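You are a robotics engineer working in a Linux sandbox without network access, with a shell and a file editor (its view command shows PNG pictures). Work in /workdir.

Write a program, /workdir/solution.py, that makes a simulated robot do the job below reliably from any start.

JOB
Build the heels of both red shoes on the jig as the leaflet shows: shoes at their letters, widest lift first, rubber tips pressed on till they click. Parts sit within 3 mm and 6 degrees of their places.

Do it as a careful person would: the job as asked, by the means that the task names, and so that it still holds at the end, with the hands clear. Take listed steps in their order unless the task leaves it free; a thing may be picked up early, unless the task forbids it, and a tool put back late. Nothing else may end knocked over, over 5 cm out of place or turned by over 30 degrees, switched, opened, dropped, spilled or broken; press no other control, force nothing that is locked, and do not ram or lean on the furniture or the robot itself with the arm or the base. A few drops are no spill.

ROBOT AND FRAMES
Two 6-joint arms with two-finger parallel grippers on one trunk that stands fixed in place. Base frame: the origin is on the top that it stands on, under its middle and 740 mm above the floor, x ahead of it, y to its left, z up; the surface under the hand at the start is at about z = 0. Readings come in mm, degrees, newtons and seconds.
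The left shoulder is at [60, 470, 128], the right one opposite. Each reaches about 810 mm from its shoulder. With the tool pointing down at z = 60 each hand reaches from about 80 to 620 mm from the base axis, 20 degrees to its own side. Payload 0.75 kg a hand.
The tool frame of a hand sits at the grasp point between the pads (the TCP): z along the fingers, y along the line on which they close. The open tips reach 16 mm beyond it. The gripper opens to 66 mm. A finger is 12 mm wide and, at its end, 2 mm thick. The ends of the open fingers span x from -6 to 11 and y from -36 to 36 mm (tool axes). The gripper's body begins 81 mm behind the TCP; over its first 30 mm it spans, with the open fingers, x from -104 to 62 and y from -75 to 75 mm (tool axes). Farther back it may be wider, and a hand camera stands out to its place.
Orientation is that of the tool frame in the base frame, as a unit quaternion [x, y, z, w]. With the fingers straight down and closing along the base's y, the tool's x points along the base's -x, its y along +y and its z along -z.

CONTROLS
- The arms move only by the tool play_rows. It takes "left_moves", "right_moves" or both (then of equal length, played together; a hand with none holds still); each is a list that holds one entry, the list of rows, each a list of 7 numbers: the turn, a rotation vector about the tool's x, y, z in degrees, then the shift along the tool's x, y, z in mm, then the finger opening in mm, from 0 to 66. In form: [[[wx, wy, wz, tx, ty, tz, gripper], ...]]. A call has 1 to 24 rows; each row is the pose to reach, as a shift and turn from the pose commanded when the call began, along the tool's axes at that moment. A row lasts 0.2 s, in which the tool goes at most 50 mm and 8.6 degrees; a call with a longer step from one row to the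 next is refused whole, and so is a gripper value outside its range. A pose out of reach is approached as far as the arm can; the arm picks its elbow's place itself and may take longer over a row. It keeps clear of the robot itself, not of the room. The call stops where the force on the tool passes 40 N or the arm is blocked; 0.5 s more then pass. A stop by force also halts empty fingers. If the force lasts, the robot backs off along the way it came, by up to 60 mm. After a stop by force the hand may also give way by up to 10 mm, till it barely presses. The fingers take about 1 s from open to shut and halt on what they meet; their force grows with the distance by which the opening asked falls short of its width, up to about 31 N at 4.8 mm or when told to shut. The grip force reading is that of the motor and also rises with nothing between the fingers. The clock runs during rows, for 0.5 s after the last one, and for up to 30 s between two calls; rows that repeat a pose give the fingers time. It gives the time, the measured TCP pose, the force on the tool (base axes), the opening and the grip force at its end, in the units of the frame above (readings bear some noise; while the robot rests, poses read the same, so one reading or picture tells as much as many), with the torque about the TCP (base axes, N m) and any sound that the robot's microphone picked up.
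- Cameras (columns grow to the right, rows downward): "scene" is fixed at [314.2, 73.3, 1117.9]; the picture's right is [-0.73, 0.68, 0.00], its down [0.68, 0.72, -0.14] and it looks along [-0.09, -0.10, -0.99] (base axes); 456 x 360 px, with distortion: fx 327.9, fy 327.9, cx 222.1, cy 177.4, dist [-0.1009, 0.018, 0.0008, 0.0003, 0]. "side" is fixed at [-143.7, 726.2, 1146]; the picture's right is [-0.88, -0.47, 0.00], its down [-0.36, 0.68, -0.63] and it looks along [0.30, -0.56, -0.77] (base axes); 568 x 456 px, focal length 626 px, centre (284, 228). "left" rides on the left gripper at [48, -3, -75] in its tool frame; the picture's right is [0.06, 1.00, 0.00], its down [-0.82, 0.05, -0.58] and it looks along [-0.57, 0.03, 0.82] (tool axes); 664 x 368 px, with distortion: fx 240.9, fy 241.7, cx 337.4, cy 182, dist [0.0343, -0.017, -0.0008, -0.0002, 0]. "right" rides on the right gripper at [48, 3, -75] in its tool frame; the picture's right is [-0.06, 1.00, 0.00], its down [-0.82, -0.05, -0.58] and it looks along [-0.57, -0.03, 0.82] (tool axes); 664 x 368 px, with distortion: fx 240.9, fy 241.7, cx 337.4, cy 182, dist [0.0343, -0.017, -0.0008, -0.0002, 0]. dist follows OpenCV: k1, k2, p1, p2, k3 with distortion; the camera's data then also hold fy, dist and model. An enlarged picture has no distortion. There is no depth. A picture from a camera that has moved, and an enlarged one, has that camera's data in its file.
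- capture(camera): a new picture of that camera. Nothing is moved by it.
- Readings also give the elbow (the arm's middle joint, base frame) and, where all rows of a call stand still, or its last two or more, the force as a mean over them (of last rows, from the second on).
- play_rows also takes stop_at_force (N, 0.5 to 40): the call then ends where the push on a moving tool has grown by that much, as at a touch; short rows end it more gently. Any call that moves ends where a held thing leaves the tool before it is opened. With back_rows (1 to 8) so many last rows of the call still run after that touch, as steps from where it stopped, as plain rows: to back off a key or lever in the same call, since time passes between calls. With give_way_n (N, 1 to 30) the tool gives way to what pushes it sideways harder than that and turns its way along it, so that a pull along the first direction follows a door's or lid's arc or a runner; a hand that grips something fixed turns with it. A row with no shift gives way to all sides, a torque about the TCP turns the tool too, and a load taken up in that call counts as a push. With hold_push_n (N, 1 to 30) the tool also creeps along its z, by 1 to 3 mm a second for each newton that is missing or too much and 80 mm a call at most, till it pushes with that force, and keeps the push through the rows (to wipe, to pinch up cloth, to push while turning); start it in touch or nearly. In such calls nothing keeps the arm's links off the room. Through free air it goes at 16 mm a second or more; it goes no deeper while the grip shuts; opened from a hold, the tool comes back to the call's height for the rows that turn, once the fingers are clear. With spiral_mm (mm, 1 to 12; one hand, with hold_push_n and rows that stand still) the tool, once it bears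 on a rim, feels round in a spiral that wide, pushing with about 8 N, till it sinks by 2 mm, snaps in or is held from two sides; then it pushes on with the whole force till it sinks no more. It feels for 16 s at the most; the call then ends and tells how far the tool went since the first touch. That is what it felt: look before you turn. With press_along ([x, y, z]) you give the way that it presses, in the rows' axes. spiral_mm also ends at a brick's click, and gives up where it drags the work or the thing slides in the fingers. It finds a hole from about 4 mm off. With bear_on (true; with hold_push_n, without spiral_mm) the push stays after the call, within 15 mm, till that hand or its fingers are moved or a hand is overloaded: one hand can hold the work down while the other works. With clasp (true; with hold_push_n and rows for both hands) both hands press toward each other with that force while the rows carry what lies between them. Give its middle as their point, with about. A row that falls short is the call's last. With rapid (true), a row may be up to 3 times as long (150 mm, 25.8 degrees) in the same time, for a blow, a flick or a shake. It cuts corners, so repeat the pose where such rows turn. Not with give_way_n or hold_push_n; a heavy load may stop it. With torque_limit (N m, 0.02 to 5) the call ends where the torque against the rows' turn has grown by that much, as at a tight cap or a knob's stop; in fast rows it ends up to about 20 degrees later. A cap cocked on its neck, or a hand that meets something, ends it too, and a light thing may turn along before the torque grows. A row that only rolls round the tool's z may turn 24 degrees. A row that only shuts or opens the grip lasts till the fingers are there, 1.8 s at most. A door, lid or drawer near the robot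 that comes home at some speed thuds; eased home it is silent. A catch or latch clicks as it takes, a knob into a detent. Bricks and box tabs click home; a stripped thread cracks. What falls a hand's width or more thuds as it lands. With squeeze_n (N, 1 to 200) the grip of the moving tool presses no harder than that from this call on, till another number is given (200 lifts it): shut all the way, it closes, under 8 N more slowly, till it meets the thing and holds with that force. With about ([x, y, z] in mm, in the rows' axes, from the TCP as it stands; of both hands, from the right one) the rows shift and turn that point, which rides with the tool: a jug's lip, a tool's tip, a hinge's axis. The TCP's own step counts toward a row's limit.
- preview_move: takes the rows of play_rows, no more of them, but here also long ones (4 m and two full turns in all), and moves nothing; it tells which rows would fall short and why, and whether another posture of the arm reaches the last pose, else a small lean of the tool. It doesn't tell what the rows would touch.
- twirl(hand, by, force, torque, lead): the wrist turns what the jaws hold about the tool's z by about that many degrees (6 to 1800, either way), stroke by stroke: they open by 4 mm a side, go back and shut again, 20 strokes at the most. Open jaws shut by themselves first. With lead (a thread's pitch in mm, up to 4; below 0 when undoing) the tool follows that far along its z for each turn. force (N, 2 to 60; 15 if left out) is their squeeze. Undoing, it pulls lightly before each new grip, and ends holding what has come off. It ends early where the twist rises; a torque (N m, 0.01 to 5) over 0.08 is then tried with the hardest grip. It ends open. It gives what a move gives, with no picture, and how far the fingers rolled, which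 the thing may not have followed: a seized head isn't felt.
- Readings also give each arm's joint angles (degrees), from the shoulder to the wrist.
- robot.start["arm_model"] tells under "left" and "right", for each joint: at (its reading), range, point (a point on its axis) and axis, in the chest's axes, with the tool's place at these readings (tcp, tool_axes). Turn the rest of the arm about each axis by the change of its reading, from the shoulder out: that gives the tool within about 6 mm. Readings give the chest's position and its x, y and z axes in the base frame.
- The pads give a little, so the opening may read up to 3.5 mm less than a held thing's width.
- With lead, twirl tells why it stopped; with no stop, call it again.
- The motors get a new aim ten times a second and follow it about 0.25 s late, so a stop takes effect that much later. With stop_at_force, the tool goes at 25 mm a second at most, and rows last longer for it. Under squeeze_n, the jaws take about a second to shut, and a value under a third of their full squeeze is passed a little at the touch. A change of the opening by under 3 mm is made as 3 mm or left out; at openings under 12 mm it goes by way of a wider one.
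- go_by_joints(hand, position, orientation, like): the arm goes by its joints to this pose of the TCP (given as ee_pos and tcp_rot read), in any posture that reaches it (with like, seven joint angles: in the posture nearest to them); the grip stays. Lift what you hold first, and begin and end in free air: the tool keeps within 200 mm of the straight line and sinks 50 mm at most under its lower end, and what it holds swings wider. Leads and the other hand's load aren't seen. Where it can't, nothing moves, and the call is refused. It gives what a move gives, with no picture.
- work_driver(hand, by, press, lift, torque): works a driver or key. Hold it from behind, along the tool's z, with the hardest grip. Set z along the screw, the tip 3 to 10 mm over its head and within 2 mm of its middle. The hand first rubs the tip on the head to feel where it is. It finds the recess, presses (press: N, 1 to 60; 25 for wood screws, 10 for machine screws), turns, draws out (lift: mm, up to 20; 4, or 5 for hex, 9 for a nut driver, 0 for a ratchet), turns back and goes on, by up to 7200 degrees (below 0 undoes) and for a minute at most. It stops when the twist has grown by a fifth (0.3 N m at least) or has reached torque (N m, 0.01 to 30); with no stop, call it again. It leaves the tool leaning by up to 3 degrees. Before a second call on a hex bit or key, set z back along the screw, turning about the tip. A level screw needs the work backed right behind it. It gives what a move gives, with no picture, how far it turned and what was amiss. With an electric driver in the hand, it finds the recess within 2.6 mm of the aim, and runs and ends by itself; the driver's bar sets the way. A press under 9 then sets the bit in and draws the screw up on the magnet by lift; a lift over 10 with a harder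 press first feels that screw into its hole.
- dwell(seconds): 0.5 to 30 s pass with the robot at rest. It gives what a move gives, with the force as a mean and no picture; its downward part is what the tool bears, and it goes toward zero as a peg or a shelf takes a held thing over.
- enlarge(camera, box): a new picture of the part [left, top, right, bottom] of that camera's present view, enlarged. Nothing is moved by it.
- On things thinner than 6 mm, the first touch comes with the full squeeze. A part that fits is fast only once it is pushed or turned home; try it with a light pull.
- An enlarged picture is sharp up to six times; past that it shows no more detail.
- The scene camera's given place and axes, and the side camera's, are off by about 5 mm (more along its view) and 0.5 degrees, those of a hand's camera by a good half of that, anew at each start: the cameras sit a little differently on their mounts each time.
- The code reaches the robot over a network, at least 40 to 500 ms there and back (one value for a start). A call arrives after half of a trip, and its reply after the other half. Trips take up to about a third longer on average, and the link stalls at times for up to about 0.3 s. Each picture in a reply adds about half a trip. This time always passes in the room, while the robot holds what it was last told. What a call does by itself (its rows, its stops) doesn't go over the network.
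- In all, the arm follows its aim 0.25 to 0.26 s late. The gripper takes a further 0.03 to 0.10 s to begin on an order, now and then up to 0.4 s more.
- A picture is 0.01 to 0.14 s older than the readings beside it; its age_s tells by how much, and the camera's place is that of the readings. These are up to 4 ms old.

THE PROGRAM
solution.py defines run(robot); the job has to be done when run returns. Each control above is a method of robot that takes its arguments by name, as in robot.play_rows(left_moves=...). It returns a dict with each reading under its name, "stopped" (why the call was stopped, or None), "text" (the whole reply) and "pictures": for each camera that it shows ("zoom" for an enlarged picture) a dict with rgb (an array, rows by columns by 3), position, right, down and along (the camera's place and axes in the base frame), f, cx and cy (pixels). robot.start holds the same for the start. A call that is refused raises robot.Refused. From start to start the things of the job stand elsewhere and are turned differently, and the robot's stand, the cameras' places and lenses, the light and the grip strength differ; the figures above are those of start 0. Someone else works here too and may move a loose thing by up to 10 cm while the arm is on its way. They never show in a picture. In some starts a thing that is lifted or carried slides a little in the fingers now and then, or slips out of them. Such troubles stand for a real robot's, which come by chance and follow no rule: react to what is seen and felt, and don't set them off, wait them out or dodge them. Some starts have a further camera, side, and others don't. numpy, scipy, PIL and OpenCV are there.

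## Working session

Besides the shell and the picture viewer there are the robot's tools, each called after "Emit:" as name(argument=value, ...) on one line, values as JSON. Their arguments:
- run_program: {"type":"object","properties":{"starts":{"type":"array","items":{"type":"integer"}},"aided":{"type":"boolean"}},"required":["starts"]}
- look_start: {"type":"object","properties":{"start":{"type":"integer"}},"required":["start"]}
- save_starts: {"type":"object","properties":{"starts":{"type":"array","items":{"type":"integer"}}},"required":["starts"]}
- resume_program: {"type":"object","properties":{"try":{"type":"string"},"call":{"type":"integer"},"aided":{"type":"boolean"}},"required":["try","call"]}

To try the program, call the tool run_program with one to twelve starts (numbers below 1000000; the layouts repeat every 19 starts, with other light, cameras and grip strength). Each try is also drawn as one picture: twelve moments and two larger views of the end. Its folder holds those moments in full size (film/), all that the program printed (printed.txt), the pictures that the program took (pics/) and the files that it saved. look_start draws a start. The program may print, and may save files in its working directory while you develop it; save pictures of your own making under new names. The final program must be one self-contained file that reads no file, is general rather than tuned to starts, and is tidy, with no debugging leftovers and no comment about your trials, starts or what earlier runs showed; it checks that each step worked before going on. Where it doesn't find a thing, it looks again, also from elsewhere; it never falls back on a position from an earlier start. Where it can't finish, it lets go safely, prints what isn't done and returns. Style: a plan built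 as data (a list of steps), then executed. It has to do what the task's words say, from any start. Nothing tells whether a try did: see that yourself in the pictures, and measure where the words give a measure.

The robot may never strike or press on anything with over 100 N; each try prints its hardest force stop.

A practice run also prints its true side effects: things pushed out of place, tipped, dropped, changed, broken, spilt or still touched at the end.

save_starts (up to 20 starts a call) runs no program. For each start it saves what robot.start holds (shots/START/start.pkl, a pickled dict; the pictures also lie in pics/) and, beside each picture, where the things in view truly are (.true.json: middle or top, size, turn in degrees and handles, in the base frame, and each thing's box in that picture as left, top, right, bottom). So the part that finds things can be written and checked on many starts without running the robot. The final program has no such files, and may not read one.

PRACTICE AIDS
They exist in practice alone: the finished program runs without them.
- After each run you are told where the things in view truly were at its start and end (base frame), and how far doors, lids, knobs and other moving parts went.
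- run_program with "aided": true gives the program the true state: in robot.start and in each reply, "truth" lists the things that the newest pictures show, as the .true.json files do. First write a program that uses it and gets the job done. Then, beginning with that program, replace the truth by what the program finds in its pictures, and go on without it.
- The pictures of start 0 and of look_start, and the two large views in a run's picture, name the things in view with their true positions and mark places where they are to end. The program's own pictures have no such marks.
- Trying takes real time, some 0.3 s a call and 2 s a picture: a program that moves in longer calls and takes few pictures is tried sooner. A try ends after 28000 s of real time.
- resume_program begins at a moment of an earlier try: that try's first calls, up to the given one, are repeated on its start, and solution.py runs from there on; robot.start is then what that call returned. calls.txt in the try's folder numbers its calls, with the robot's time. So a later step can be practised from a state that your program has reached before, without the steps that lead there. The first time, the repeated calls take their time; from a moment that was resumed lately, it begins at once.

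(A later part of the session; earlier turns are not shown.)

```bash
cd /workdir && ls && wc -l src/*.py && cat src/a_geometry.py src/b_shapes.py
```

```text
__pycache__
ba0.py
ba1.py
dbg.py
dev.py
ed.py
ex1.py
ex2.py
fitfing.py
fitrest.py
fitsole.py
geo.py
lay.py
main.py
mk.py
mont.py
off.py
pics
runs
shots
solution.py
src
st.sh
start0
t1.py
t10.py
t11.py
t12.py
t13.py
t14.py
t15.py
t16.py
t17.py
t18.py
t2.py
t3.py
t4.py
t5.py
t6.py
t7.py
t8.py
t9.py
tmp
tr.sh
v.py
view.py
z.py
  133 src/a_geometry.py
  219 src/b_shapes.py
  103 src/c_belief.py
  246 src/d_vision.py
  200 src/e_arm.py
  461 src/f_job.py
 1362 total
"""Builds the heels of both red shoes on the heeling jig.

Each hand works on the shoe and the parts of its own side. The hand cameras fit outline models of
the things to every picture, and one Kalman filter turns these fits into the poses of the things and
the errors of the arms. The job itself is the list PLAN at the end of the file.

Lengths are in mm, angles in degrees. A pose is a 4 x 4 matrix; a twist is a turn and a shift.
"""
from collections import namedtuple
from functools import cached_property

import cv2
import numpy as np
from numpy.linalg import inv, norm
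from scipy.spatial import ConvexHull
from scipy.spatial.transform import Rotation

DEG = np.pi / 180
UP = np.array([0.0, 0.0, 1.0])
SIDES = {"right": -1, "left": 1}


class Setback(Exception):
    """A step did not work out."""


# ---------------------------------------------------------------- geometry

def compose(rotation, shift):
    result = np.eye(4)
    result[:3, :3], result[:3, 3] = rotation, shift
    return result


def pose(x=0.0, y=0.0, z=0.0, yaw=0.0, pitch=0.0, roll=0.0):
    return compose(Rotation.from_euler("ZYX", [yaw, pitch, roll], degrees=True).as_matrix(), [x, y, z])


def hand_pose(x, y, z, lean=0.0, yaw=0.0):
    """The tool pointing down, its fingers leaning ahead by lean."""
    return pose(x, y, z, yaw, 180 - lean)


def raised(frame, height):
    return pose(z=height) @ frame


def backed(frame, distance):
    return frame @ pose(z=-distance)


def heading(frame):
    return np.arctan2(frame[1, 0], frame[0, 0]) / DEG


def levelled(frame):
    return pose(*frame[:3, 3], yaw=heading(frame))


def tilt(frame):
    return np.arccos(np.clip(frame[2, 2], -1, 1)) / DEG


def turn_of(frame):
    return Rotation.from_matrix(frame[:3, :3]).as_rotvec(degrees=True)


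def turned(frames, vectors):
    return vectors @ np.swapaxes(frames[..., :3, :3], -1, -2)


def placed(frames, points):
    return turned(frames, points) + frames[..., None, :3, 3]


def unit(vectors):
    return vectors / (norm(vectors, axis=-1, keepdims=True) + 1e-12)


def skew(vectors):
    return np.cross(np.eye(3), vectors[..., None, :])


def screw_terms(turns):
    """The rotation for these turns, and the matrix that takes a twist's shift to the pose's."""
    cross = skew(turns * DEG)
    square = cross @ cross
    angle = np.maximum(norm(turns, axis=-1) * DEG, 1e-4)[..., None, None]
    sine, versine = np.sin(angle) / angle, (1 - np.cos(angle)) / angle ** 2
    return (np.eye(3) + sine * cross + versine * square,
            np.eye(3) + versine * cross + (1 - sine) / angle ** 2 * square)


def exp(twists):
    rotation, sweep = screw_terms(twists[..., :3])
    result = np.zeros(twists.shape[:-1] + (4, 4))
    result[..., :3, :3], result[..., :3, 3:], result[..., 3, 3] = rotation, sweep @ twists[..., 3:, None], 1
    return result


def log(frame):
    turn = turn_of(frame)
    return np.r_[turn, np.linalg.solve(screw_terms(turn)[1], frame[:3, 3])]


def adjoint(frame):
    """Takes twists from the frame's axes to those of its parent."""
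    result = np.zeros((6, 6))
    result[:3, :3] = result[3:, 3:] = frame[:3, :3]
    result[3:, :3] = DEG * skew(frame[:3, 3]) @ frame[:3, :3]
    return result


def offset(frame, goal, way=UP):
    """How far a pose is from its goal: across the given way, along it, and in degrees."""
    shift = frame[:3, 3] - goal[:3, 3]
    return norm(np.cross(shift, way)), shift @ way, norm(turn_of(inv(frame) @ goal))


def stages(length):
    """Fractions of a way of this many steps, setting off and arriving gently."""
    steps = np.arange(int(np.ceil(length)) + 2)
    speeds = np.minimum(np.minimum(steps, steps[::-1]) * 0.35 + 0.35, 1)
    return np.cumsum(speeds) / speeds.sum()


def between(start, end, pace):
    """Poses on the straight way from start to end, at most pace apart."""
    turn, shift = turn_of(inv(start) @ end), end[:3, 3] - start[:3, 3]
    return [compose(start[:3, :3] @ Rotation.from_rotvec(turn * part, degrees=True).as_matrix(),
                    start[:3, 3] + shift * part) for part in stages(max(norm(shift) / pace, norm(turn) / 6))]


# ---------------------------------------------------------------- what the things look like

# Colours as log(red / green), log(green / blue) and brightness.
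COLOURS = {"steel": (0.01, 0.0, 95), "wood": (0.10, 0.23, 210), "tan": (0.19, 0.30, 190),
           "red": (1.35, -0.05, 130), "brown": (0.38, 0.25, 110), "cream": (0.06, 0.14, 215),
           "orange": (0.50, 0.62, 175), "grey": (0.04, 0.01, 150), "black": (-0.05, -0.02, 42)}

# Half outlines of the parts' top faces (x, then y), from the middle between the two holes.
PARTS = {
    "brown lift": ([-28.5, -26.7, -22.8, -17.5, -8.8, 2.4, 25.3], [7.8, 13.6, 18.2, 21.85, 24.85, 26.45, 25.75]),
    "cream lift": ([-27.0, -25.0, -21.55, -16.7, -8.35, 2.2, 24.0], [7.4, 12.6, 17.0, 20.4, 23.2, 24.7, 24.1]),
    "orange lift": ([-25.4, -23.6, -20.4, -15.6, -7.9, 2.1, 22.5], [6.8, 11.5, 15.7, 18.9, 21.5, 22.95, 22.35]),
    "grey lift": ([-23.9, -22.3, -19.2, -14.7, -7.4, 2.0, 21.2], [6.3, 10.7, 14.6, 17.6, 20.0, 21.3, 20.7]),
    "rubber tip": ([-22.4, -20.9, -18.0, -13.7, -6.9, 1.85, 19.9], [5.8, 10.1, 13.6, 16.4, 18.6, 19.9, 19.35]),
}
TIP = "rubber tip"
LAYER = 7.0
PIN_X, PIN_HEIGHT = 10.0, 32.5

# The left sole, from the heel seat between the pins: x, its two borders in y, and its height.
SOLE = np.array([
    [-29.8, 8.9, -9.0, 0], [-27.6, 14.8, -14.9, 0], [-24.0, 19.4, -19.5, 0], [-18.8, 23.0, -23.1, 0],
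    [-11.8, 25.5, -25.6, 0], [-3.8, 27.3, -27.5, 0], [4.2, 27.9, -28.1, 0], [14.2, 27.6, -27.7, 0],
    [24.2, 27.0, -27.7, 0], [34.2, 25.7, -28.3, 0.4], [44.2, 24.6, -29.3, 2.8], [54.2, 23.6, -30.3, 6.7],
    [64.2, 23.1, -30.7, 11.8], [74.2, 24.5, -31.7, 17.2], [84.2, 28.1, -34.3, 22.7], [94.2, 32.1, -36.5, 27.6],
    [104.2, 35.7, -38.1, 31.4], [114.2, 39.4, -39.8, 33.6], [124.2, 41.6, -40.2, 34], [134.2, 41.8, -38.9, 34],
    [146.2, 41.2, -37.0, 34], [158.2, 40.1, -34.4, 34], [170.2, 37.9, -30.7, 34], [182.2, 35.1, -26.9, 34],
    [190.2, 32.4, -22.9, 34], [197.2, 24.2, -15.0, 34]])
SOLE_THICKNESS = 3.4
# Along the shoe: the far side of the last, and where the red upper ends.
CREST = ([-30, -20, -8, 40, 70, 85, 100, 115, 150, 185, 197], [-20, -70, -80, -78, -61, -45, -27, -14, -3, 5, 15])
TOPLINE = ([-30, 0, 40, 60, 95, 115, 197], [-55, -58, -47, -37, -12, -8, 15])
SHOE_MIDDLE = pose(70, 0, -15)
SEAT_ON_JIG, SEAT_ON_BOARD = (-84.0, 52.0, 112.0), (-83.0, -87.4, 96.0)

# Borders of the letters as (up, right) in letter heights, with the paint on their left.
LETTERS = {
    "left": [[(0, 0), (0, 0.73), (0.15, 0.73), (0.15, 0.185), (1, 0.185), (1, 0), (0, 0)]],
    "right": [[(0.76, 0.85), (0.9, 0.78), (1, 0.55), (1, 0), (0, 0), (0, 0.19), (0.39, 0.19), (0.39, 0.43),
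               (0, 0.67), (0, 0.89), (0.42, 0.63)],
              [(0.53, 0.5), (0.53, 0.19), (0.86, 0.19), (0.86, 0.5)]],
}


def outline(x, left, right, z):
    """A closed outline, counter-clockwise from above, from the two borders of a face."""
    x, left, right, z = np.broadcast_arrays(x, left, right, z)
    return np.r_[np.c_[x, right, z], np.c_[x, left, z][::-1]].astype(float)


def circle(x, y, z, radius, corners=12):
    angles = (np.arange(corners) + 0.5) * 2 * np.pi / corners
    return np.c_[x + radius * np.cos(angles), y + radius * np.sin(angles), np.full(corners, z)]


class Shape:
    """Samples of a thing's edges and colours, and the convex solids with which it hides others.

    An edge shows where just one of the two faces that meet in it is turned to the camera. A top
    rim also shows as a crease where the wall under it looks wide enough.
    """

    def __init__(self, spacing):
        self.spacing = spacing
        self.samples, self.solids, self.patches = [], [], []

    def edge(self, start, end, face, other_face, painted=False, wall=0.0, spacing=None):
        length = norm(end - start)
        count = max(1, round(length / (spacing or self.spacing)))
        for part in (np.arange(count) + 0.5) / count:
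            self.samples.append(np.r_[start + (end - start) * part, unit(end - start), face, other_face,
                                      painted, wall, length / count])

    def prism(self, top, bottom, rims=True, corners=False, solid=True):
        ahead = np.roll(top, -1, axis=0) - top
        walls = unit(np.cross(ahead, top - bottom))
        for i in range(len(top)):
            j = (i + 1) % len(top)
            if rims:
                lid = unit(np.cross([ahead[i, 0], 0, ahead[i, 2]], [0, ahead[i, 0], 0]) + 1e-6 * UP)
                self.edge(top[i], top[j], lid, walls[i], wall=norm(top[i] - bottom[i]))
                self.edge(bottom[i], bottom[j], -lid, walls[i])
            if corners:
                self.edge(top[i], bottom[i], walls[i - 1], walls[i])
        if solid:
            self.solid(np.r_[top, bottom])

    def paint(self, border, spacing):
        """The border of a dark mark on a level face; the mark lies on its left."""
        for start, end in zip(border, border[1:]):
            self.edge(start, end, UP, -UP, painted=True, spacing=spacing)

    def letter(self, side, x, y, z, height):
        for border in LETTERS[side]:
            self.paint(np.array([(x + up * height, y - right * height, z) for up, right in border]), height / 5)

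    def solid(self, points):
        self.solids.append(np.unique(ConvexHull(points).equations.round(3), axis=0))

    def patch(self, colour, points, facing=UP, weight=1.0):
        """Points that have this colour, or with a negative weight points that lack it."""
        self.patches.append((colour, points, np.broadcast_to(facing, points.shape), weight / len(points)))

    def finished(self):
        table = np.array(self.samples)
        self.points, self.along, self.face, self.other_face = np.split(table[:, :12], 4, axis=1)
        self.painted, self.wall, self.length = table[:, 12] > 0, table[:, 13], table[:, 14]
        return self


def plate_shape(half_x, half_y, top, colour):
    shape = Shape(spacing=9)
    rim = outline([-half_x, half_x], half_y, -half_y, top)
    shape.prism(rim, rim * [1, 1, 0])
    ring = circle(0, 0, 0, 1, 24)
    ring *= [half_x, half_y, 0] / abs(ring).max(axis=1, keepdims=True)
    shape.patch(colour, np.r_[ring * 0.9, ring[::3] * 0.5] + top * UP)
    shape.patch(colour, ring * 1.12, weight=-0.6)
    return shape


def jig_shape():
    shape = plate_shape(120, 100, 9, "steel")
    for sign in SIDES.values():
        x, y = SEAT_ON_JIG[0] + PIN_X, sign * SEAT_ON_JIG[1]
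        shape.prism(circle(x, y, 31.7, 10.9), circle(x, y, 9, 10.9), corners=True)
        shape.prism(circle(x, y, 51, 3.8), circle(x, y, 32, 3.8), rims=False, corners=True)
        rest = outline([68.5, 101.8], sign * 54.2 + 28.2, sign * 54.2 - 28.2, 116)
        shape.prism(rest, rest - 107 * UP, rims=False, corners=True)
    shape.letter("left", -15.3, 62.6, 9, 31.6)
    shape.letter("left", -114.2, 58.9, 9, 20.6)
    shape.letter("right", -15.3, -40.1, 9, 31.6)
    shape.letter("right", -113.6, -43.9, 9, 20.6)
    return shape.finished()


def board_shape(side):
    shape = plate_shape(125, 135, 8, "wood")
    middle = SIDES[side] * SEAT_ON_BOARD[1]
    post = outline([66, 105], middle + 29, middle - 29, 102)
    shape.solid(np.r_[post, post - 94 * UP])
    peg = circle(SEAT_ON_BOARD[0] + PIN_X, middle, 34, 5)
    shape.solid(np.r_[peg, peg - 26 * UP])
    return shape.finished()


def shoe_shape(side):
    shape = Shape(spacing=5)
    x, left, right, z = SOLE.T
    if side == "right":
        left, right = -right, -left
    sole = outline(x, left, right, z)
    shape.prism(sole, sole - SOLE_THICKNESS * UP, solid=False)
    for pin in (-PIN_X, PIN_X):
        shape.prism(circle(pin, 0, PIN_HEIGHT - 3, 2.55), circle(pin, 0, 3, 2.55), rims=False, corners=True)
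    shape.letter(side, 133.3, {"left": 10.7, "right": 7.5}[side], 34, 25.2)
    crest, topline = (np.c_[sole[:, :2] * [1, width], np.interp(sole[:, 0], *line)]
                      for width, line in ((0.3, CREST), (0.8, TOPLINE)))
    for start, end in ((-30, 35), (34, 65), (64, 115), (114, 198)):
        piece = (sole[:, 0] > start) & (sole[:, 0] < end)
        shape.solid(np.r_[sole[piece], topline[piece], crest[piece]])
    shape.patch("tan", outline(x, left - 8, right + 8, z)[3::2])
    sideways = unit(sole * [0, 1, 0])
    for depth in (0.3, 0.8):
        shape.patch("red", (sole + depth * (topline - sole))[1::2], facing=sideways[1::2], weight=0.6)
    around = np.r_[sole[::3] + 12 * UP, crest[::3] * [1.08, 1, 1] - 8 * UP]
    shape.patch("red", around, facing=unit(around * [0, 1, 0]), weight=-0.6)
    return shape.finished()


def part_shape(name):
    shape = Shape(spacing=4)
    x, y = np.array(PARTS[name])
    top = outline(x, y, -y, LAYER)
    shape.prism(top, top * [1.04, 1.04, 0])
    if name != TIP:
        for hole in (-PIN_X, PIN_X):
            rim = circle(hole, 0, LAYER, 2.95, 10)
            for start, end in zip(rim, np.roll(rim, -1, axis=0)):
                shape.edge(start, end, UP, -UP)
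    colour = "black" if name == TIP else name.split()[0]
    shape.patch(colour, top * [0.75, 0.75, 1])
    shape.patch(colour, top * [1.35, 1.35, 0.5], weight=-0.5)
    return shape.finished()


def finger_lines(sign, opening):
    """The line along a finger that borders it in its camera's picture: outer side, tip, inner side."""
    line = np.array([[12.25, 11.56, -5], [8.2, 0.98, 17], [8.2, 0, 16.7], [-1.9, -0.1, 16.7], [-17.06, 4.1, -25]])
    return (line + [0, opening / 2, 0]) * [1, sign, 1]


def hand_points():
    """Points that fill the open gripper, from blocks given as (x, y, z) of two corners of each end."""
    blocks = [((-3, 33, 16), (9, 36, 16), (-34, 35, -50), (30, 64, -50)),
              ((-34, 35, -50), (30, 64, -50), (-30, 40, -73), (30, 64, -73)),
              ((-30, 0, -73), (30, 78, -73), (-30, 0, -98), (30, 78, -98)),
              ((40, 0, -72), (62, 15, -72), (40, 0, -90), (62, 15, -90)),
              ((-112, 0, -95), (-40, 25, -95), (-112, 0, -135), (-40, 25, -135)),
              ((-40, 0, -110), (40, 40, -110), (-45, 0, -240), (45, 45, -240))]
    points = []
    for near, far, back_near, back_far in np.array(blocks, float):
        pitch = 8 - near[2] / 20
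        for part in np.linspace(0, 1, int((near[2] - back_near[2]) / pitch) + 2):
            low, high = near + part * (back_near - near), far + part * (back_far - far)
            points += [(x, y, low[2]) for x in np.linspace(low[0], high[0], int((high[0] - low[0]) / pitch) + 2)
                       for y in np.linspace(low[1], high[1], int((high[1] - low[1]) / pitch) + 2)]
    return np.r_[points, np.multiply(points, [1, -1, 1])]


def finger_shape(opening):
    shape = Shape(spacing=2.5)
    for sign in (1, -1):
        line = finger_lines(sign, opening)
        for i in (0, 2, 3):
            shape.edge(line[i], line[i + 1], -UP, UP)
    return shape.finished()
```

```bash
cd /workdir && cat src/c_belief.py src/d_vision.py
```

```text
# ---------------------------------------------------------------- what is known, and how well

def spread(tip, yaw, across, height):
    """Standard deviations of a pose's six errors."""
    return np.array([tip, tip, yaw, across, across, height], float)


class Belief:
    """One Gaussian over the errors of all poses and joint offsets, six numbers for each."""

    def __init__(self):
        self.blocks, self.cov = [], np.zeros((0, 0))

    def add(self, block, deviations):
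        block.belief, block.at = self, slice(len(self.cov), len(self.cov) + 6)
        self.blocks.append(block)
        self.cov = np.pad(self.cov, (0, 6))
        self.loosen(block, deviations)
        return block

    def loosen(self, block, deviations, keep=1.0, about=None):
        """Makes a block less certain; about is the pose, in its frame, in whose axes it may have moved."""
        root = np.diag(deviations) if about is None else adjoint(about) * deviations
        self.cov[block.at] *= keep
        self.cov[:, block.at] *= keep
        self.cov[block.at, block.at] += root @ root.T

    def absorb(self, relation, measured, information, pull):
        """Takes in a fitted pose; relation() gives that pose as believed, with its Jacobian."""
        before = [block.value for block in self.blocks]
        change = np.zeros(len(self.cov))
        for _ in range(6):
            believed, jacobian = relation()
            miss = log(believed @ inv(measured)) - jacobian @ change
            if np.any(change) and norm(miss + jacobian @ change - expected) < 0.02:
                break
            cross = self.cov @ jacobian.T
            gain = cross @ inv(np.eye(6) + information @ jacobian @ cross)
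            change = gain @ (pull - information @ miss)
            expected = miss + jacobian @ change
            for block, value in zip(self.blocks, before):
                block.value = block.moved(value, change[block.at])
        self.cov -= gain @ information @ cross.T
        self.cov = (self.cov + self.cov.T) / 2


class Offsets:
    """By how much an arm's joints stand off their readings."""

    def __init__(self):
        self.value = np.zeros(6)

    @staticmethod
    def moved(value, change):
        return value + change


class Frame:
    """An uncertain pose, given in its parent's frame, or in the room's if it has none."""

    def __init__(self, value, parent=None):
        self.value, self.parent = value, parent

    @staticmethod
    def moved(value, change):
        return value @ exp(change)

    def state(self):
        """The pose in the room, and the Jacobian of its twist over the belief's errors."""
        base, jacobian = self.parent.state() if self.parent else (np.eye(4), np.zeros((6, len(self.belief.cov))))
        own = base @ self.value
        jacobian[:, self.at] += adjoint(own)
        return own, jacobian

    @property
    def pose(self):
        return self.parent.pose @ self.value if self.parent else self.value

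    def seen_from(self, other):
        (own, jacobian), (base, base_jacobian) = self.state(), other.state()
        return inv(base) @ own, adjoint(inv(base)) @ (jacobian - base_jacobian)

    def hand_to(self, parent):
        """Lets the frame ride on another parent from now on."""
        own, jacobian = self.seen_from(parent) if parent else self.state()
        mix = np.eye(len(self.belief.cov))
        mix[self.at] = adjoint(inv(own)) @ jacobian
        self.belief.cov = mix @ self.belief.cov @ mix.T
        self.value, self.parent = own, parent


class Thing(Frame):
    def __init__(self, name, shape, parent=None, landmark=False):
        super().__init__(np.eye(4), parent)
        self.name, self.shape, self.landmark, self.found = name, shape, landmark, False
        self.middle, self.place = np.eye(4), None

    def suppose(self, value, deviations, parent=None):
        """Forgets where the thing was and starts from a guess."""
        self.value, self.parent = value, parent
        self.belief.loosen(self, deviations, keep=0, about=self.middle)


# ---------------------------------------------------------------- seeing

Fit = namedtuple("Fit", "pose information pull support count surprise colour")


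def sample(image, places):
    places = places.astype(np.float32)
    return cv2.remap(image, places[..., 0], places[..., 1], cv2.INTER_LINEAR, borderMode=cv2.BORDER_REPLICATE)


class Picture:
    """A hand camera's picture, with the part that the fingers hide masked out."""

    BINS = 8

    def __init__(self, data, camera, fingers, opening):
        self.camera = camera
        self.rgb = cv2.GaussianBlur(data["rgb"].astype(np.float32), (0, 0), 0.7)
        self.focal = np.array([data["f"], data.get("fy", data["f"])])
        self.centre = np.array([data["cx"], data["cy"]]) - 0.5
        self.distortion = data.get("dist", np.zeros(5))
        self.height, self.width = self.rgb.shape[:2]
        self.whole = np.pad(np.ones((self.height - 8, self.width - 8), np.uint8), 4)
        self.free = self.whole.copy()
        to_camera = inv(camera.pose) @ fingers.pose
        for sign, border in ((-1, -2000), (1, 2000)):
            outer, *tip, inner = self.project(placed(to_camera, finger_lines(sign, opening)))
            shoulder = tip[0] + (outer - tip[0]) * 1.8
            foot = tip[-1] + (inner - tip[-1]) * 4
            corners = np.int32([(border, shoulder[1] - 40), shoulder, *tip, foot, (border, foot[1])])
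            cv2.fillPoly(self.free, [corners], 0)
        self.free = cv2.erode(self.free, np.ones((9, 9), np.uint8))
        self.likeness = {}

    def project(self, points):
        """Pixels of points given in the camera's axes."""
        depth = np.maximum(points[..., 2], 1e-3)
        x, y = points[..., 0] / depth, points[..., 1] / depth
        k1, k2, p1, p2, k3 = self.distortion
        r2 = np.minimum(x * x + y * y, 3.0)
        gain = 1 + r2 * (k1 + r2 * (k2 + r2 * k3))
        return np.stack([x * gain + 2 * p1 * x * y + p2 * (r2 + 2 * x * x),
                         y * gain + 2 * p2 * x * y + p1 * (r2 + 2 * y * y)], axis=-1) * self.focal + self.centre

    def cells(self, pixels):
        """Rows and columns of pixels; those outside fall on the masked border."""
        return (np.clip(pixels[..., 1] + 0.5, 0, self.height - 1).astype(int),
                np.clip(pixels[..., 0] + 0.5, 0, self.width - 1).astype(int))

    @cached_property
    def gradient(self):
        """The gradient of the channel that changes most, relative to the brightness."""
        level = self.rgb.mean(axis=2, keepdims=True) + 40
        dx, dy = (cv2.Sobel(self.rgb, -1, *order, scale=1 / 8) / level for order in ((1, 0), (0, 1)))
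        channel = (dx * dx + dy * dy).argmax(axis=2)[..., None]
        return tuple(np.take_along_axis(part, channel, 2)[..., 0] for part in (dx, dy))

    @cached_property
    def faint(self):
        """The weakest gradient that stands out from the grain."""
        return max(0.012, 2.2 * np.median(np.hypot(*self.gradient)[self.free > 0]))

    @cached_property
    def edge_distance(self):
        """For each direction, how far each pixel is from an edge that runs that way."""
        dx, dy = self.gradient
        scale = 100 / self.faint
        edges = cv2.Canny(*(np.int16(np.clip(part * scale, -9000, 9000)) for part in (dx, dy)), 110, 220, L2gradient=True)
        direction = np.arctan2(dy, dx) / np.pi * self.BINS
        return np.array([cv2.distanceTransform(
            np.uint8(~((edges > 0) & (abs((direction - k + self.BINS / 2) % self.BINS - self.BINS / 2) < 0.9))),
            cv2.DIST_L2, 3) for k in range(self.BINS)])

    def colour(self, name):
        """How much each pixel is like the named colour, from 0 to 1."""
        if name not in self.likeness:
            logs = np.log(cv2.GaussianBlur(self.rgb, (0, 0), 1.2) + 8)
            warm, yellow, level = COLOURS[name]
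            leeway = 0.075 + 0.17 * np.hypot(warm, yellow)
            miss = (((logs[..., 0] - logs[..., 1] - warm) ** 2 + (logs[..., 1] - logs[..., 2] - yellow) ** 2) / leeway ** 2
                    + ((logs.max(axis=2) - np.log(level + 8)) / 0.5) ** 2)
            self.likeness[name] = 1 / (1 + (miss / 3.5) ** 2)
        return self.likeness[name]

    def edges(self, shape, frames, chosen=slice(None)):
        """The shape's edge samples: places before the camera, pixels, normals and whether they face it."""
        points, along = placed(frames, shape.points[chosen]), turned(frames, shape.along[chosen])
        eye = -np.einsum("...ji,...j->...i", frames[..., :3, :3], frames[..., :3, 3])
        sight = eye[..., None, :] - shape.points[chosen]
        sight /= (sight * sight).sum(axis=-1, keepdims=True) ** 0.5
        one, other = ((sight * faces[chosen]).sum(axis=-1) for faces in (shape.face, shape.other_face))
        crease = (one > 0) & (other * shape.wall[chosen] * self.focal[0] > 2.2 * points[..., 2])
        facing = np.where(shape.painted[chosen], one > 0.2, (one * other < 0) | crease)
        run = along[..., :2] * points[..., 2:] - points[..., :2] * along[..., 2:]
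        return points, self.project(points), unit(run[..., ::-1] * [-1, 1]), facing & (points[..., 2] > 20)

    def nearest_edges(self, pixels, normals, painted, reach):
        """How far along each normal the best edge lies, and how strong it is."""
        steps = np.arange(-np.ceil(reach) - 1, np.ceil(reach) + 1.1, 0.5)
        line = pixels[:, None] + steps[:, None] * normals[:, None]
        aside = (normals[:, ::-1] * [1, -1])[:, None]
        profile = sum(sample(self.rgb, line + k * aside) for k in (-1, 0, 1)) / 3
        slope = profile[:, 2:] - profile[:, :-2]
        strength = np.where(painted[:, None], np.maximum(slope.mean(axis=2), 0), np.sqrt((slope ** 2).mean(axis=2)))
        before, here, after = strength[:, :-2], strength[:, 1:-1], strength[:, 2:]
        contrast = here / (profile[:, 2:-2].mean(axis=2) + 40) * ((here >= before) & (here > after))
        best = (np.sqrt(contrast) * np.exp(-0.5 * (steps[2:-2] / (0.7 * reach)) ** 2)).argmax(axis=1)
        before, here, after, contrast = (part[np.arange(len(best)), best] for part in (before, here, after, contrast))
        return steps[2:-2][best] + np.clip(0.25 * (before - after) / (before + after - 2 * here - 1e-9), -.3, .3), contrast

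    def leverage(self, points, normals):
        """How the edges move along their normals with a twist in the camera's axes."""
        slope = np.c_[normals, -(normals * points[:, :2]).sum(axis=1) / points[:, 2]] * self.focal[0] / points[:, 2:]
        return np.c_[np.cross(points, slope) * DEG, slope]

    def colour_score(self, shape, frames):
        total = 0
        for name, points, facing, weight in shape.patches:
            seen = placed(frames, points)
            cells = self.cells(self.project(seen))
            shown = self.free[cells] * ((turned(frames, facing) * seen).sum(axis=-1) < 0)
            total = total + weight * ((self.colour(name)[cells] - 0.4) * shown).sum(axis=-1)
        return total

    def score(self, shape, frames, slack, mask):
        """How well the shape matches at each of these poses, give or take slack pixels."""
        chosen = slice(None, None, 1 + len(shape.points) // (130 if slack > 3 else 260))
        _, pixels, normals, facing = self.edges(shape, frames, chosen)
        cells = self.cells(pixels)
        direction = np.rint(np.arctan2(normals[..., 1], normals[..., 0]) / np.pi * self.BINS).astype(int) % self.BINS
        match = np.maximum(1 - self.edge_distance[(direction, *cells)] / (2 * slack), 0)
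        edges = ((match - 0.25) * facing * mask[cells]).sum(axis=-1) / (facing.sum(axis=-1) + 1)
        return edges + 0.6 * self.colour_score(shape, frames)


def hidden(points, eye, solids):
    """Which points lie in or behind one of these convex solids, seen from the eye."""
    result = np.zeros(len(points), bool)
    for planes in solids:
        outside = points @ planes[:, :3].T + planes[:, 3]
        gap = outside.max(axis=1, keepdims=True)
        margin = np.clip(gap - 1, -1.5, 1.5)
        start, end = eye @ planes[:, :3].T + planes[:, 3] - margin, outside - margin
        crossing = start / (start - end + 1e-9)
        enter = np.where(start > end, crossing, 0).max(axis=1)
        leave = np.where(start < end, crossing, 1).min(axis=1)
        result |= (enter < leave) | (gap[:, 0] < -1.5)
    return result


class Sighting:
    """The attempt to see one thing in one picture."""

    def __init__(self, picture, thing, others, mask=None):
        self.picture, self.thing, self.shape = picture, thing, thing.shape
        self.mask = picture.free if mask is None else mask
        self.blockers = [(inv(other.pose) @ picture.camera.pose, other.shape.solids)
                         for other in others if other is not thing and other.found]
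        self.expected, jacobian = self.relation()
        self.cov = jacobian @ thing.belief.cov @ jacobian.T + 1e-6 * np.eye(6)

    def relation(self):
        return self.thing.seen_from(self.picture.camera)

    def visible(self, frame):
        points, pixels, _, facing = self.picture.edges(self.shape, frame)
        shown = np.flatnonzero(facing & (self.mask[self.picture.cells(pixels)] > 0))
        for to_other, solids in [(inv(frame), self.shape.solids)] + self.blockers:
            shown = shown[~hidden(placed(to_other, points[shown]), to_other[:3, 3], solids)]
        return shown

    def doubt(self, shown):
        """By how many pixels these edges may lie off their expected places, and their leverage."""
        points, _, normals, _ = self.picture.edges(self.shape, self.expected, shown)
        leverage = self.picture.leverage(points, normals)
        return np.sqrt(np.percentile((leverage @ self.cov * leverage).sum(axis=1), 85)), leverage

    def search(self, random, doubt, leverage):
        """The best matching pose among those that the belief allows, by a narrowing random search."""
        stiffness, prior = leverage.T @ leverage / len(leverage), inv(self.cov)
        slack = np.clip(doubt / 3, 2, 12)
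        twists = random.multivariate_normal(np.zeros(6), 1.5 * self.cov, int(np.clip(60 * doubt ** 1.3, 400, 6000)))
        for _ in range(4 + int(2 * np.log2(slack))):
            scores = (self.picture.score(self.shape, exp(twists) @ self.expected, slack, self.mask)
                      - 0.004 * (twists @ prior * twists).sum(axis=1))
            best = twists[np.argsort(-scores)[:30]]
            step = inv(prior + stiffness * (2.5 / slack) ** 2)
            twists = np.r_[best, np.repeat(best, 12, axis=0) + random.multivariate_normal(np.zeros(6), step, 360)]
            slack = max(1.5, slack * 0.72)
        return exp(best[0]) @ self.expected

    def fit(self, frame, reach):
        """Draws the shape's edges onto those of the picture, from this pose on."""
        picture, prior = self.picture, inv(self.cov)
        for round_ in range(7):
            if round_ in (0, 3):
                shown = self.visible(frame)
            if len(shown) < 6:
                return None
            points, pixels, normals, _ = picture.edges(self.shape, frame, shown)
            scale = picture.focal[0] / points[:, 2]
            offsets, contrast = picture.nearest_edges(pixels, normals, self.shape.painted[shown], reach)
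            variance = 0.3 ** 2 + (0.15 * scale) ** 2 + (0.6 * picture.faint / (contrast + 1e-6)) ** 2
            share = np.minimum(self.shape.length[shown] * scale / 10, 1) * (contrast > 0.7 * picture.faint)
            leverage, step = picture.leverage(points, normals), np.zeros(6)
            strayed = log(frame @ inv(self.expected))
            for _ in range(3):
                left = offsets - leverage @ step
                weights = share / variance / (1 + left ** 2 / (2 * variance + (reach - 1.5) ** 2 / 4))
                information = leverage.T @ (leverage * weights[:, None])
                step = np.linalg.solve(information + prior, leverage.T @ (weights * offsets) - prior @ strayed)
            frame, reach = exp(step) @ frame, max(1.5, reach * 0.7)
        left, strayed = offsets - leverage @ step, strayed + step
        agree = (abs(left) < 0.7 + 0.25 * scale) & (contrast > picture.faint)
        return Fit(frame, information, leverage.T @ (weights * left), agree.mean(), len(shown),
                   strayed @ prior @ strayed, picture.colour_score(self.shape, frame))

    def attempt(self, random, wanted):
        """The thing's fit, or None if too little of it is in view to judge."""
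        shown = self.visible(self.expected)
        if len(shown) < 12:
            return None
        doubt, leverage = self.doubt(shown)
        if doubt > 2.5 and not wanted and len(shown) < 45:
            return None
        fit = self.fit(self.expected, np.clip(2.5 * doubt, 2, 6)) if doubt < 4 or self.thing.found else None
        if doubt > 1.5 and not (fit and fit.support > 0.85):
            other = self.fit(self.search(random, doubt, leverage), 3)
            fit = max(filter(None, (fit, other)), key=merit, default=None)
        return fit

    def accept(self, fit):
        noise = np.diag(np.square(spread(0.04, 0.04, 0.1, 0.1)))
        damping = inv(np.eye(6) + fit.information @ noise)
        self.thing.belief.absorb(self.relation, fit.pose, damping @ fit.information, damping @ fit.pull)
        self.thing.found = True


def merit(fit):
    return fit.support * fit.count / (fit.count + 10) + 0.3 * fit.colour - 0.003 * fit.surprise


def credible(fit):
    return fit is not None and fit.support > 0.5 + 2 / fit.count and fit.surprise < 45
```

```bash
cd /workdir && cat src/e_arm.py
```

```text
# ---------------------------------------------------------------- the arms

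JOINTS = [0, 1, 3, 4, 5, 6]
OPEN = 66.0
FINGER_REACH = 16.7
# How far the joints may stand off their readings: for good, and changing with the posture.
BIAS = np.array([2.0, 2.0, 2.0, 3.0, 3.0, 3.0])
FLEX = np.array([0.15, 0.25, 0.3, 0.25, 0.3, 0.25])
# Each joint comes up to a precise pose from this far off, so that its friction is the same every time.
RUN_UP = np.array([0.8, -2.2, -1.5, 1.0, 1.3, 1.5])
# The further command that the joints need for each newton of load.
SAG = np.array([0, -0.27, -0.07, 0, 0, 0])


class Arm:
    """One arm: its readings, the pose last commanded, and the frames that truly ride on it."""

    def __init__(self, robot, side, belief):
        self.robot, self.side, self.belief = robot, side, belief
        start, model = robot.start, robot.start["arm_model"][side]
        chest = compose(np.transpose(start["chest axes"]), start["chest position"])
        axes, points = unit(np.array(model["axis"])[JOINTS]), np.array(model["point"])[JOINTS]
        self.screws = np.c_[axes, DEG * np.cross(points, axes)] @ adjoint(chest).T
        self.home = chest @ compose(Rotation.from_matrix(np.transpose(model["tool_axes"])).as_matrix(), model["tcp"])
        self.home_angles = np.array(model["at"])[JOINTS]
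        self.limits = np.array(model["range"])[JOINTS].T + [[2], [-2]]
        self.limits[0, 2] += 5
        self.stand = belief.add(Frame(np.eye(4)), spread(0.15, 0.1, 2, 2))
        self.bias, self.flex = belief.add(Offsets(), BIAS), belief.add(Offsets(), FLEX)
        self.angles = self.home_angles
        self.note(start)
        self.lens = inv(self.reading) @ self.camera_reading(start["pictures"][side])
        self.camera = belief.add(Frame(self.lens, self), spread(0.4, 0.4, 2.5, 2.5))
        self.fingers = belief.add(Thing(f"{side} fingers", finger_shape(OPEN), self), spread(0.3, 0.3, 0.6, 0.6))
        self.aim, self.grip, self.load = self.reading, OPEN, None
        self.lag, self.slack, self.wound, self.visited = np.zeros(6), np.zeros(6), RUN_UP, self.angles

    # ------------------------------------------------------------ kinematics

    def forward(self, angles):
        """The tool's pose at these joint angles, and its Jacobian."""
        frame, columns = np.eye(4), []
        for screw, link in zip(self.screws, exp(self.screws * (angles - self.home_angles)[:, None])):
            columns.append(adjoint(frame) @ screw)
            frame = frame @ link
        return frame @ self.home, np.transpose(columns)

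    def inverse(self, goal, angles):
        """The joint angles that come closest to the goal, the tool's place counting before its lean."""
        for _ in range(40):
            frame, jacobian = self.forward(angles)
            jacobian, miss = adjoint(inv(frame)) @ jacobian, log(inv(frame) @ goal)
            step = np.linalg.solve(jacobian.T @ jacobian + 0.02 * np.eye(6), jacobian.T @ miss)
            free = (angles + step > self.limits[0]) & (angles + step < self.limits[1])
            if not free.all():
                step[~free] = (np.clip(angles + step, *self.limits) - angles)[~free]
                step[free] = np.linalg.lstsq(jacobian[:, free], miss - jacobian[:, ~free] @ step[~free], rcond=None)[0]
            angles = np.clip(angles + step / max(1, abs(step).max() / 15), *self.limits)
            if abs(step).max() < 0.003:
                break
        return angles

    def posture(self, goal):
        """The joint readings at which the tool truly stands at the goal, and by how much it falls short."""
        offsets, goal = self.bias.value + self.flex.value, inv(self.stand.pose) @ goal
        results = []
        for seed in [self.angles + offsets] + [np.r_[self.home_angles[:3], 0, 90, roll] for roll in (0, -120, 120)]:
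            angles = self.inverse(goal, seed)
            results.append((angles - offsets, norm(log(inv(goal) @ self.forward(angles)[0])) + 99 * (angles[4] < 8)))
            if results[-1][1] < 0.1:
                break
        return min(results, key=lambda result: round(result[1]))

    def angles_for(self, goal):
        return self.posture(goal)[0]

    def state(self):
        stand, jacobian = self.stand.state()
        frame, columns = self.forward(self.angles + self.bias.value + self.flex.value)
        jacobian[:, self.bias.at] = jacobian[:, self.flex.at] = adjoint(stand) @ columns
        return stand @ frame @ self.remainder, jacobian

    @property
    def pose(self):
        return self.state()[0]

    # ------------------------------------------------------------ readings

    @staticmethod
    def camera_reading(data):
        axes = np.transpose([data["right"], data["down"], data["along"]])
        return compose(Rotation.from_matrix(axes).as_matrix(), data["position"])

    def set_reading(self, reading, rough_angles):
        angles = self.inverse(reading, rough_angles)
        keep = np.exp(-0.5 * (norm(angles - self.angles) / 35) ** 2)
        self.flex.value = self.flex.value * keep
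        self.belief.loosen(self.flex, FLEX * np.sqrt(1.003 - keep ** 2), keep)
        self.reading, self.angles = reading, angles
        self.remainder = inv(self.forward(angles)[0]) @ reading

    def note(self, reply):
        read = {key.removeprefix(self.side + "_"): value for key, value in reply.items()}
        self.set_reading(compose(Rotation.from_quat(read["tcp_rot"]).as_matrix(), read["ee_pos"]),
                         np.array(read["joint angles"])[JOINTS])
        self.width, self.force, self.reply = read["width"], np.array(read["contact_force"]), reply

    def photograph(self):
        data = self.robot.capture(camera=self.side)["pictures"][self.side]
        self.set_reading(self.camera_reading(data) @ inv(self.lens), self.angles)
        return Picture(data, self.camera, self.fingers, self.width)

    def trail(self):
        """How far the joints are behind their command."""
        return np.clip(self.inverse(self.aim, self.angles) - self.angles, -12, 12)

    # ------------------------------------------------------------ moving

    def aim_at(self, angles):
        return self.forward(np.clip(angles + self.lag, *self.limits))[0]

    def play(self, aims, **options):
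        """Commands these poses in turn."""
        for first in range(0, len(aims), 24):
            steps = [inv(self.aim) @ aim for aim in aims[first:first + 24]]
            rows = [[*turn_of(step).tolist(), *step[:3, 3].tolist(), self.grip] for step in steps]
            self.note(self.robot.play_rows(**{f"{self.side}_moves": [rows]}, **options))
            self.aim = self.reading if self.reply["stopped"] else self.aim @ steps[-1]
            if self.load and self.width < 25:
                thing = self.let_go()
                thing.found = False
                raise Setback(f"the {thing.name} is not in the fingers")
            if self.reply["stopped"]:
                raise Setback(f"the {self.side} arm was {self.reply['stopped']}")

    def let_go(self, parent=None):
        thing, self.load = self.load, None
        thing.hand_to(parent)
        return thing

    def route(self, postures, pace):
        """Commands that lead through these postures: straight, or joint by joint where the wrist swings far."""
        aims, last = [self.aim], self.angles
        for angles in postures:
            if abs(angles - last)[3:].max() < 60:
                aims += between(aims[-1], self.aim_at(angles), pace)
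            else:
                for part in stages(abs(angles - last).max() / 4):
                    aim = self.aim_at(last + part * (angles - last))
                    short = offset(aims[-1], aim)[2] < 8 and norm((aim - aims[-1])[:3, 3]) < 45
                    aims += [aim] if short else between(aims[-1], aim, pace)
            last = angles
        return aims[1:]

    def move(self, *goals, pace=36.0):
        """Takes the tool through these true poses."""
        self.play(self.route([self.angles_for(goal) for goal in goals], pace))

    def approach(self, goal, away=UP, via=(), pace=36.0):
        """Brings the tool to the goal from the side away, with its joints' friction taken up."""
        angles = self.angles_for(goal)
        leaving = self.angles_for(pose(*10 * away) @ goal) - angles
        run_up = np.where(leaving * RUN_UP < -0.1 * RUN_UP ** 2, -RUN_UP, RUN_UP)
        aims = self.route([self.angles_for(way) for way in via] + [angles + run_up], pace)
        self.play(aims + [self.aim_at(angles + run_up * part) for part in (1, 0.7, 0.45, 0.25, 0.1, 0, 0)])
        again = abs(angles - self.visited).max() < 3 and (run_up == self.wound).all()
        self.lag += (self.trail() - self.lag) * (0.6 if again else 1)
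        self.wound, self.visited = run_up, angles

    def gauge_friction(self):
        """Measures how much command each joint swallows when it turns back."""
        self.approach(self.pose)
        self.play(between(self.aim, self.aim_at(self.angles + 1.5 * self.wound), 15))
        self.slack = np.minimum(abs(self.trail() - self.lag), abs(RUN_UP))

    def advance(self, goal, away=UP, extra=0.0):
        """Goes on to the goal, pushing by up to extra beyond it; gives how far the tool stays short of it."""
        end = self.aim_at(self.angles_for(goal))
        self.play(between(self.aim, end, 5) + [end])
        while (short := offset(self.pose, goal, away)[1]) > 0.8 and extra > 0:
            push = min(short + 0.3, extra)
            extra -= push
            self.play([pose(*-push * part * away) @ self.aim for part in (0.5, 1, 1)])
        return short

    def rise(self, height, weight=0.0, pace=14.0):
        """Goes straight up, making up for the joints' friction and for a new load of this weight."""
        here = self.pose
        angles = self.angles_for(raised(here, height))
        way = np.sign(self.angles_for(raised(here, 10)) - self.angles_for(here))
        turning = (way * self.wound > 0) & (abs(angles - self.angles) > 0.7)
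        extra = np.where(turning, way * self.slack, 0) + weight * SAG
        first = self.aim_at(self.angles + extra)
        self.play(between(self.aim, first, 15) + between(first, self.aim_at(angles + extra), pace))

        self.grip = opening
        self.play([self.aim])
```

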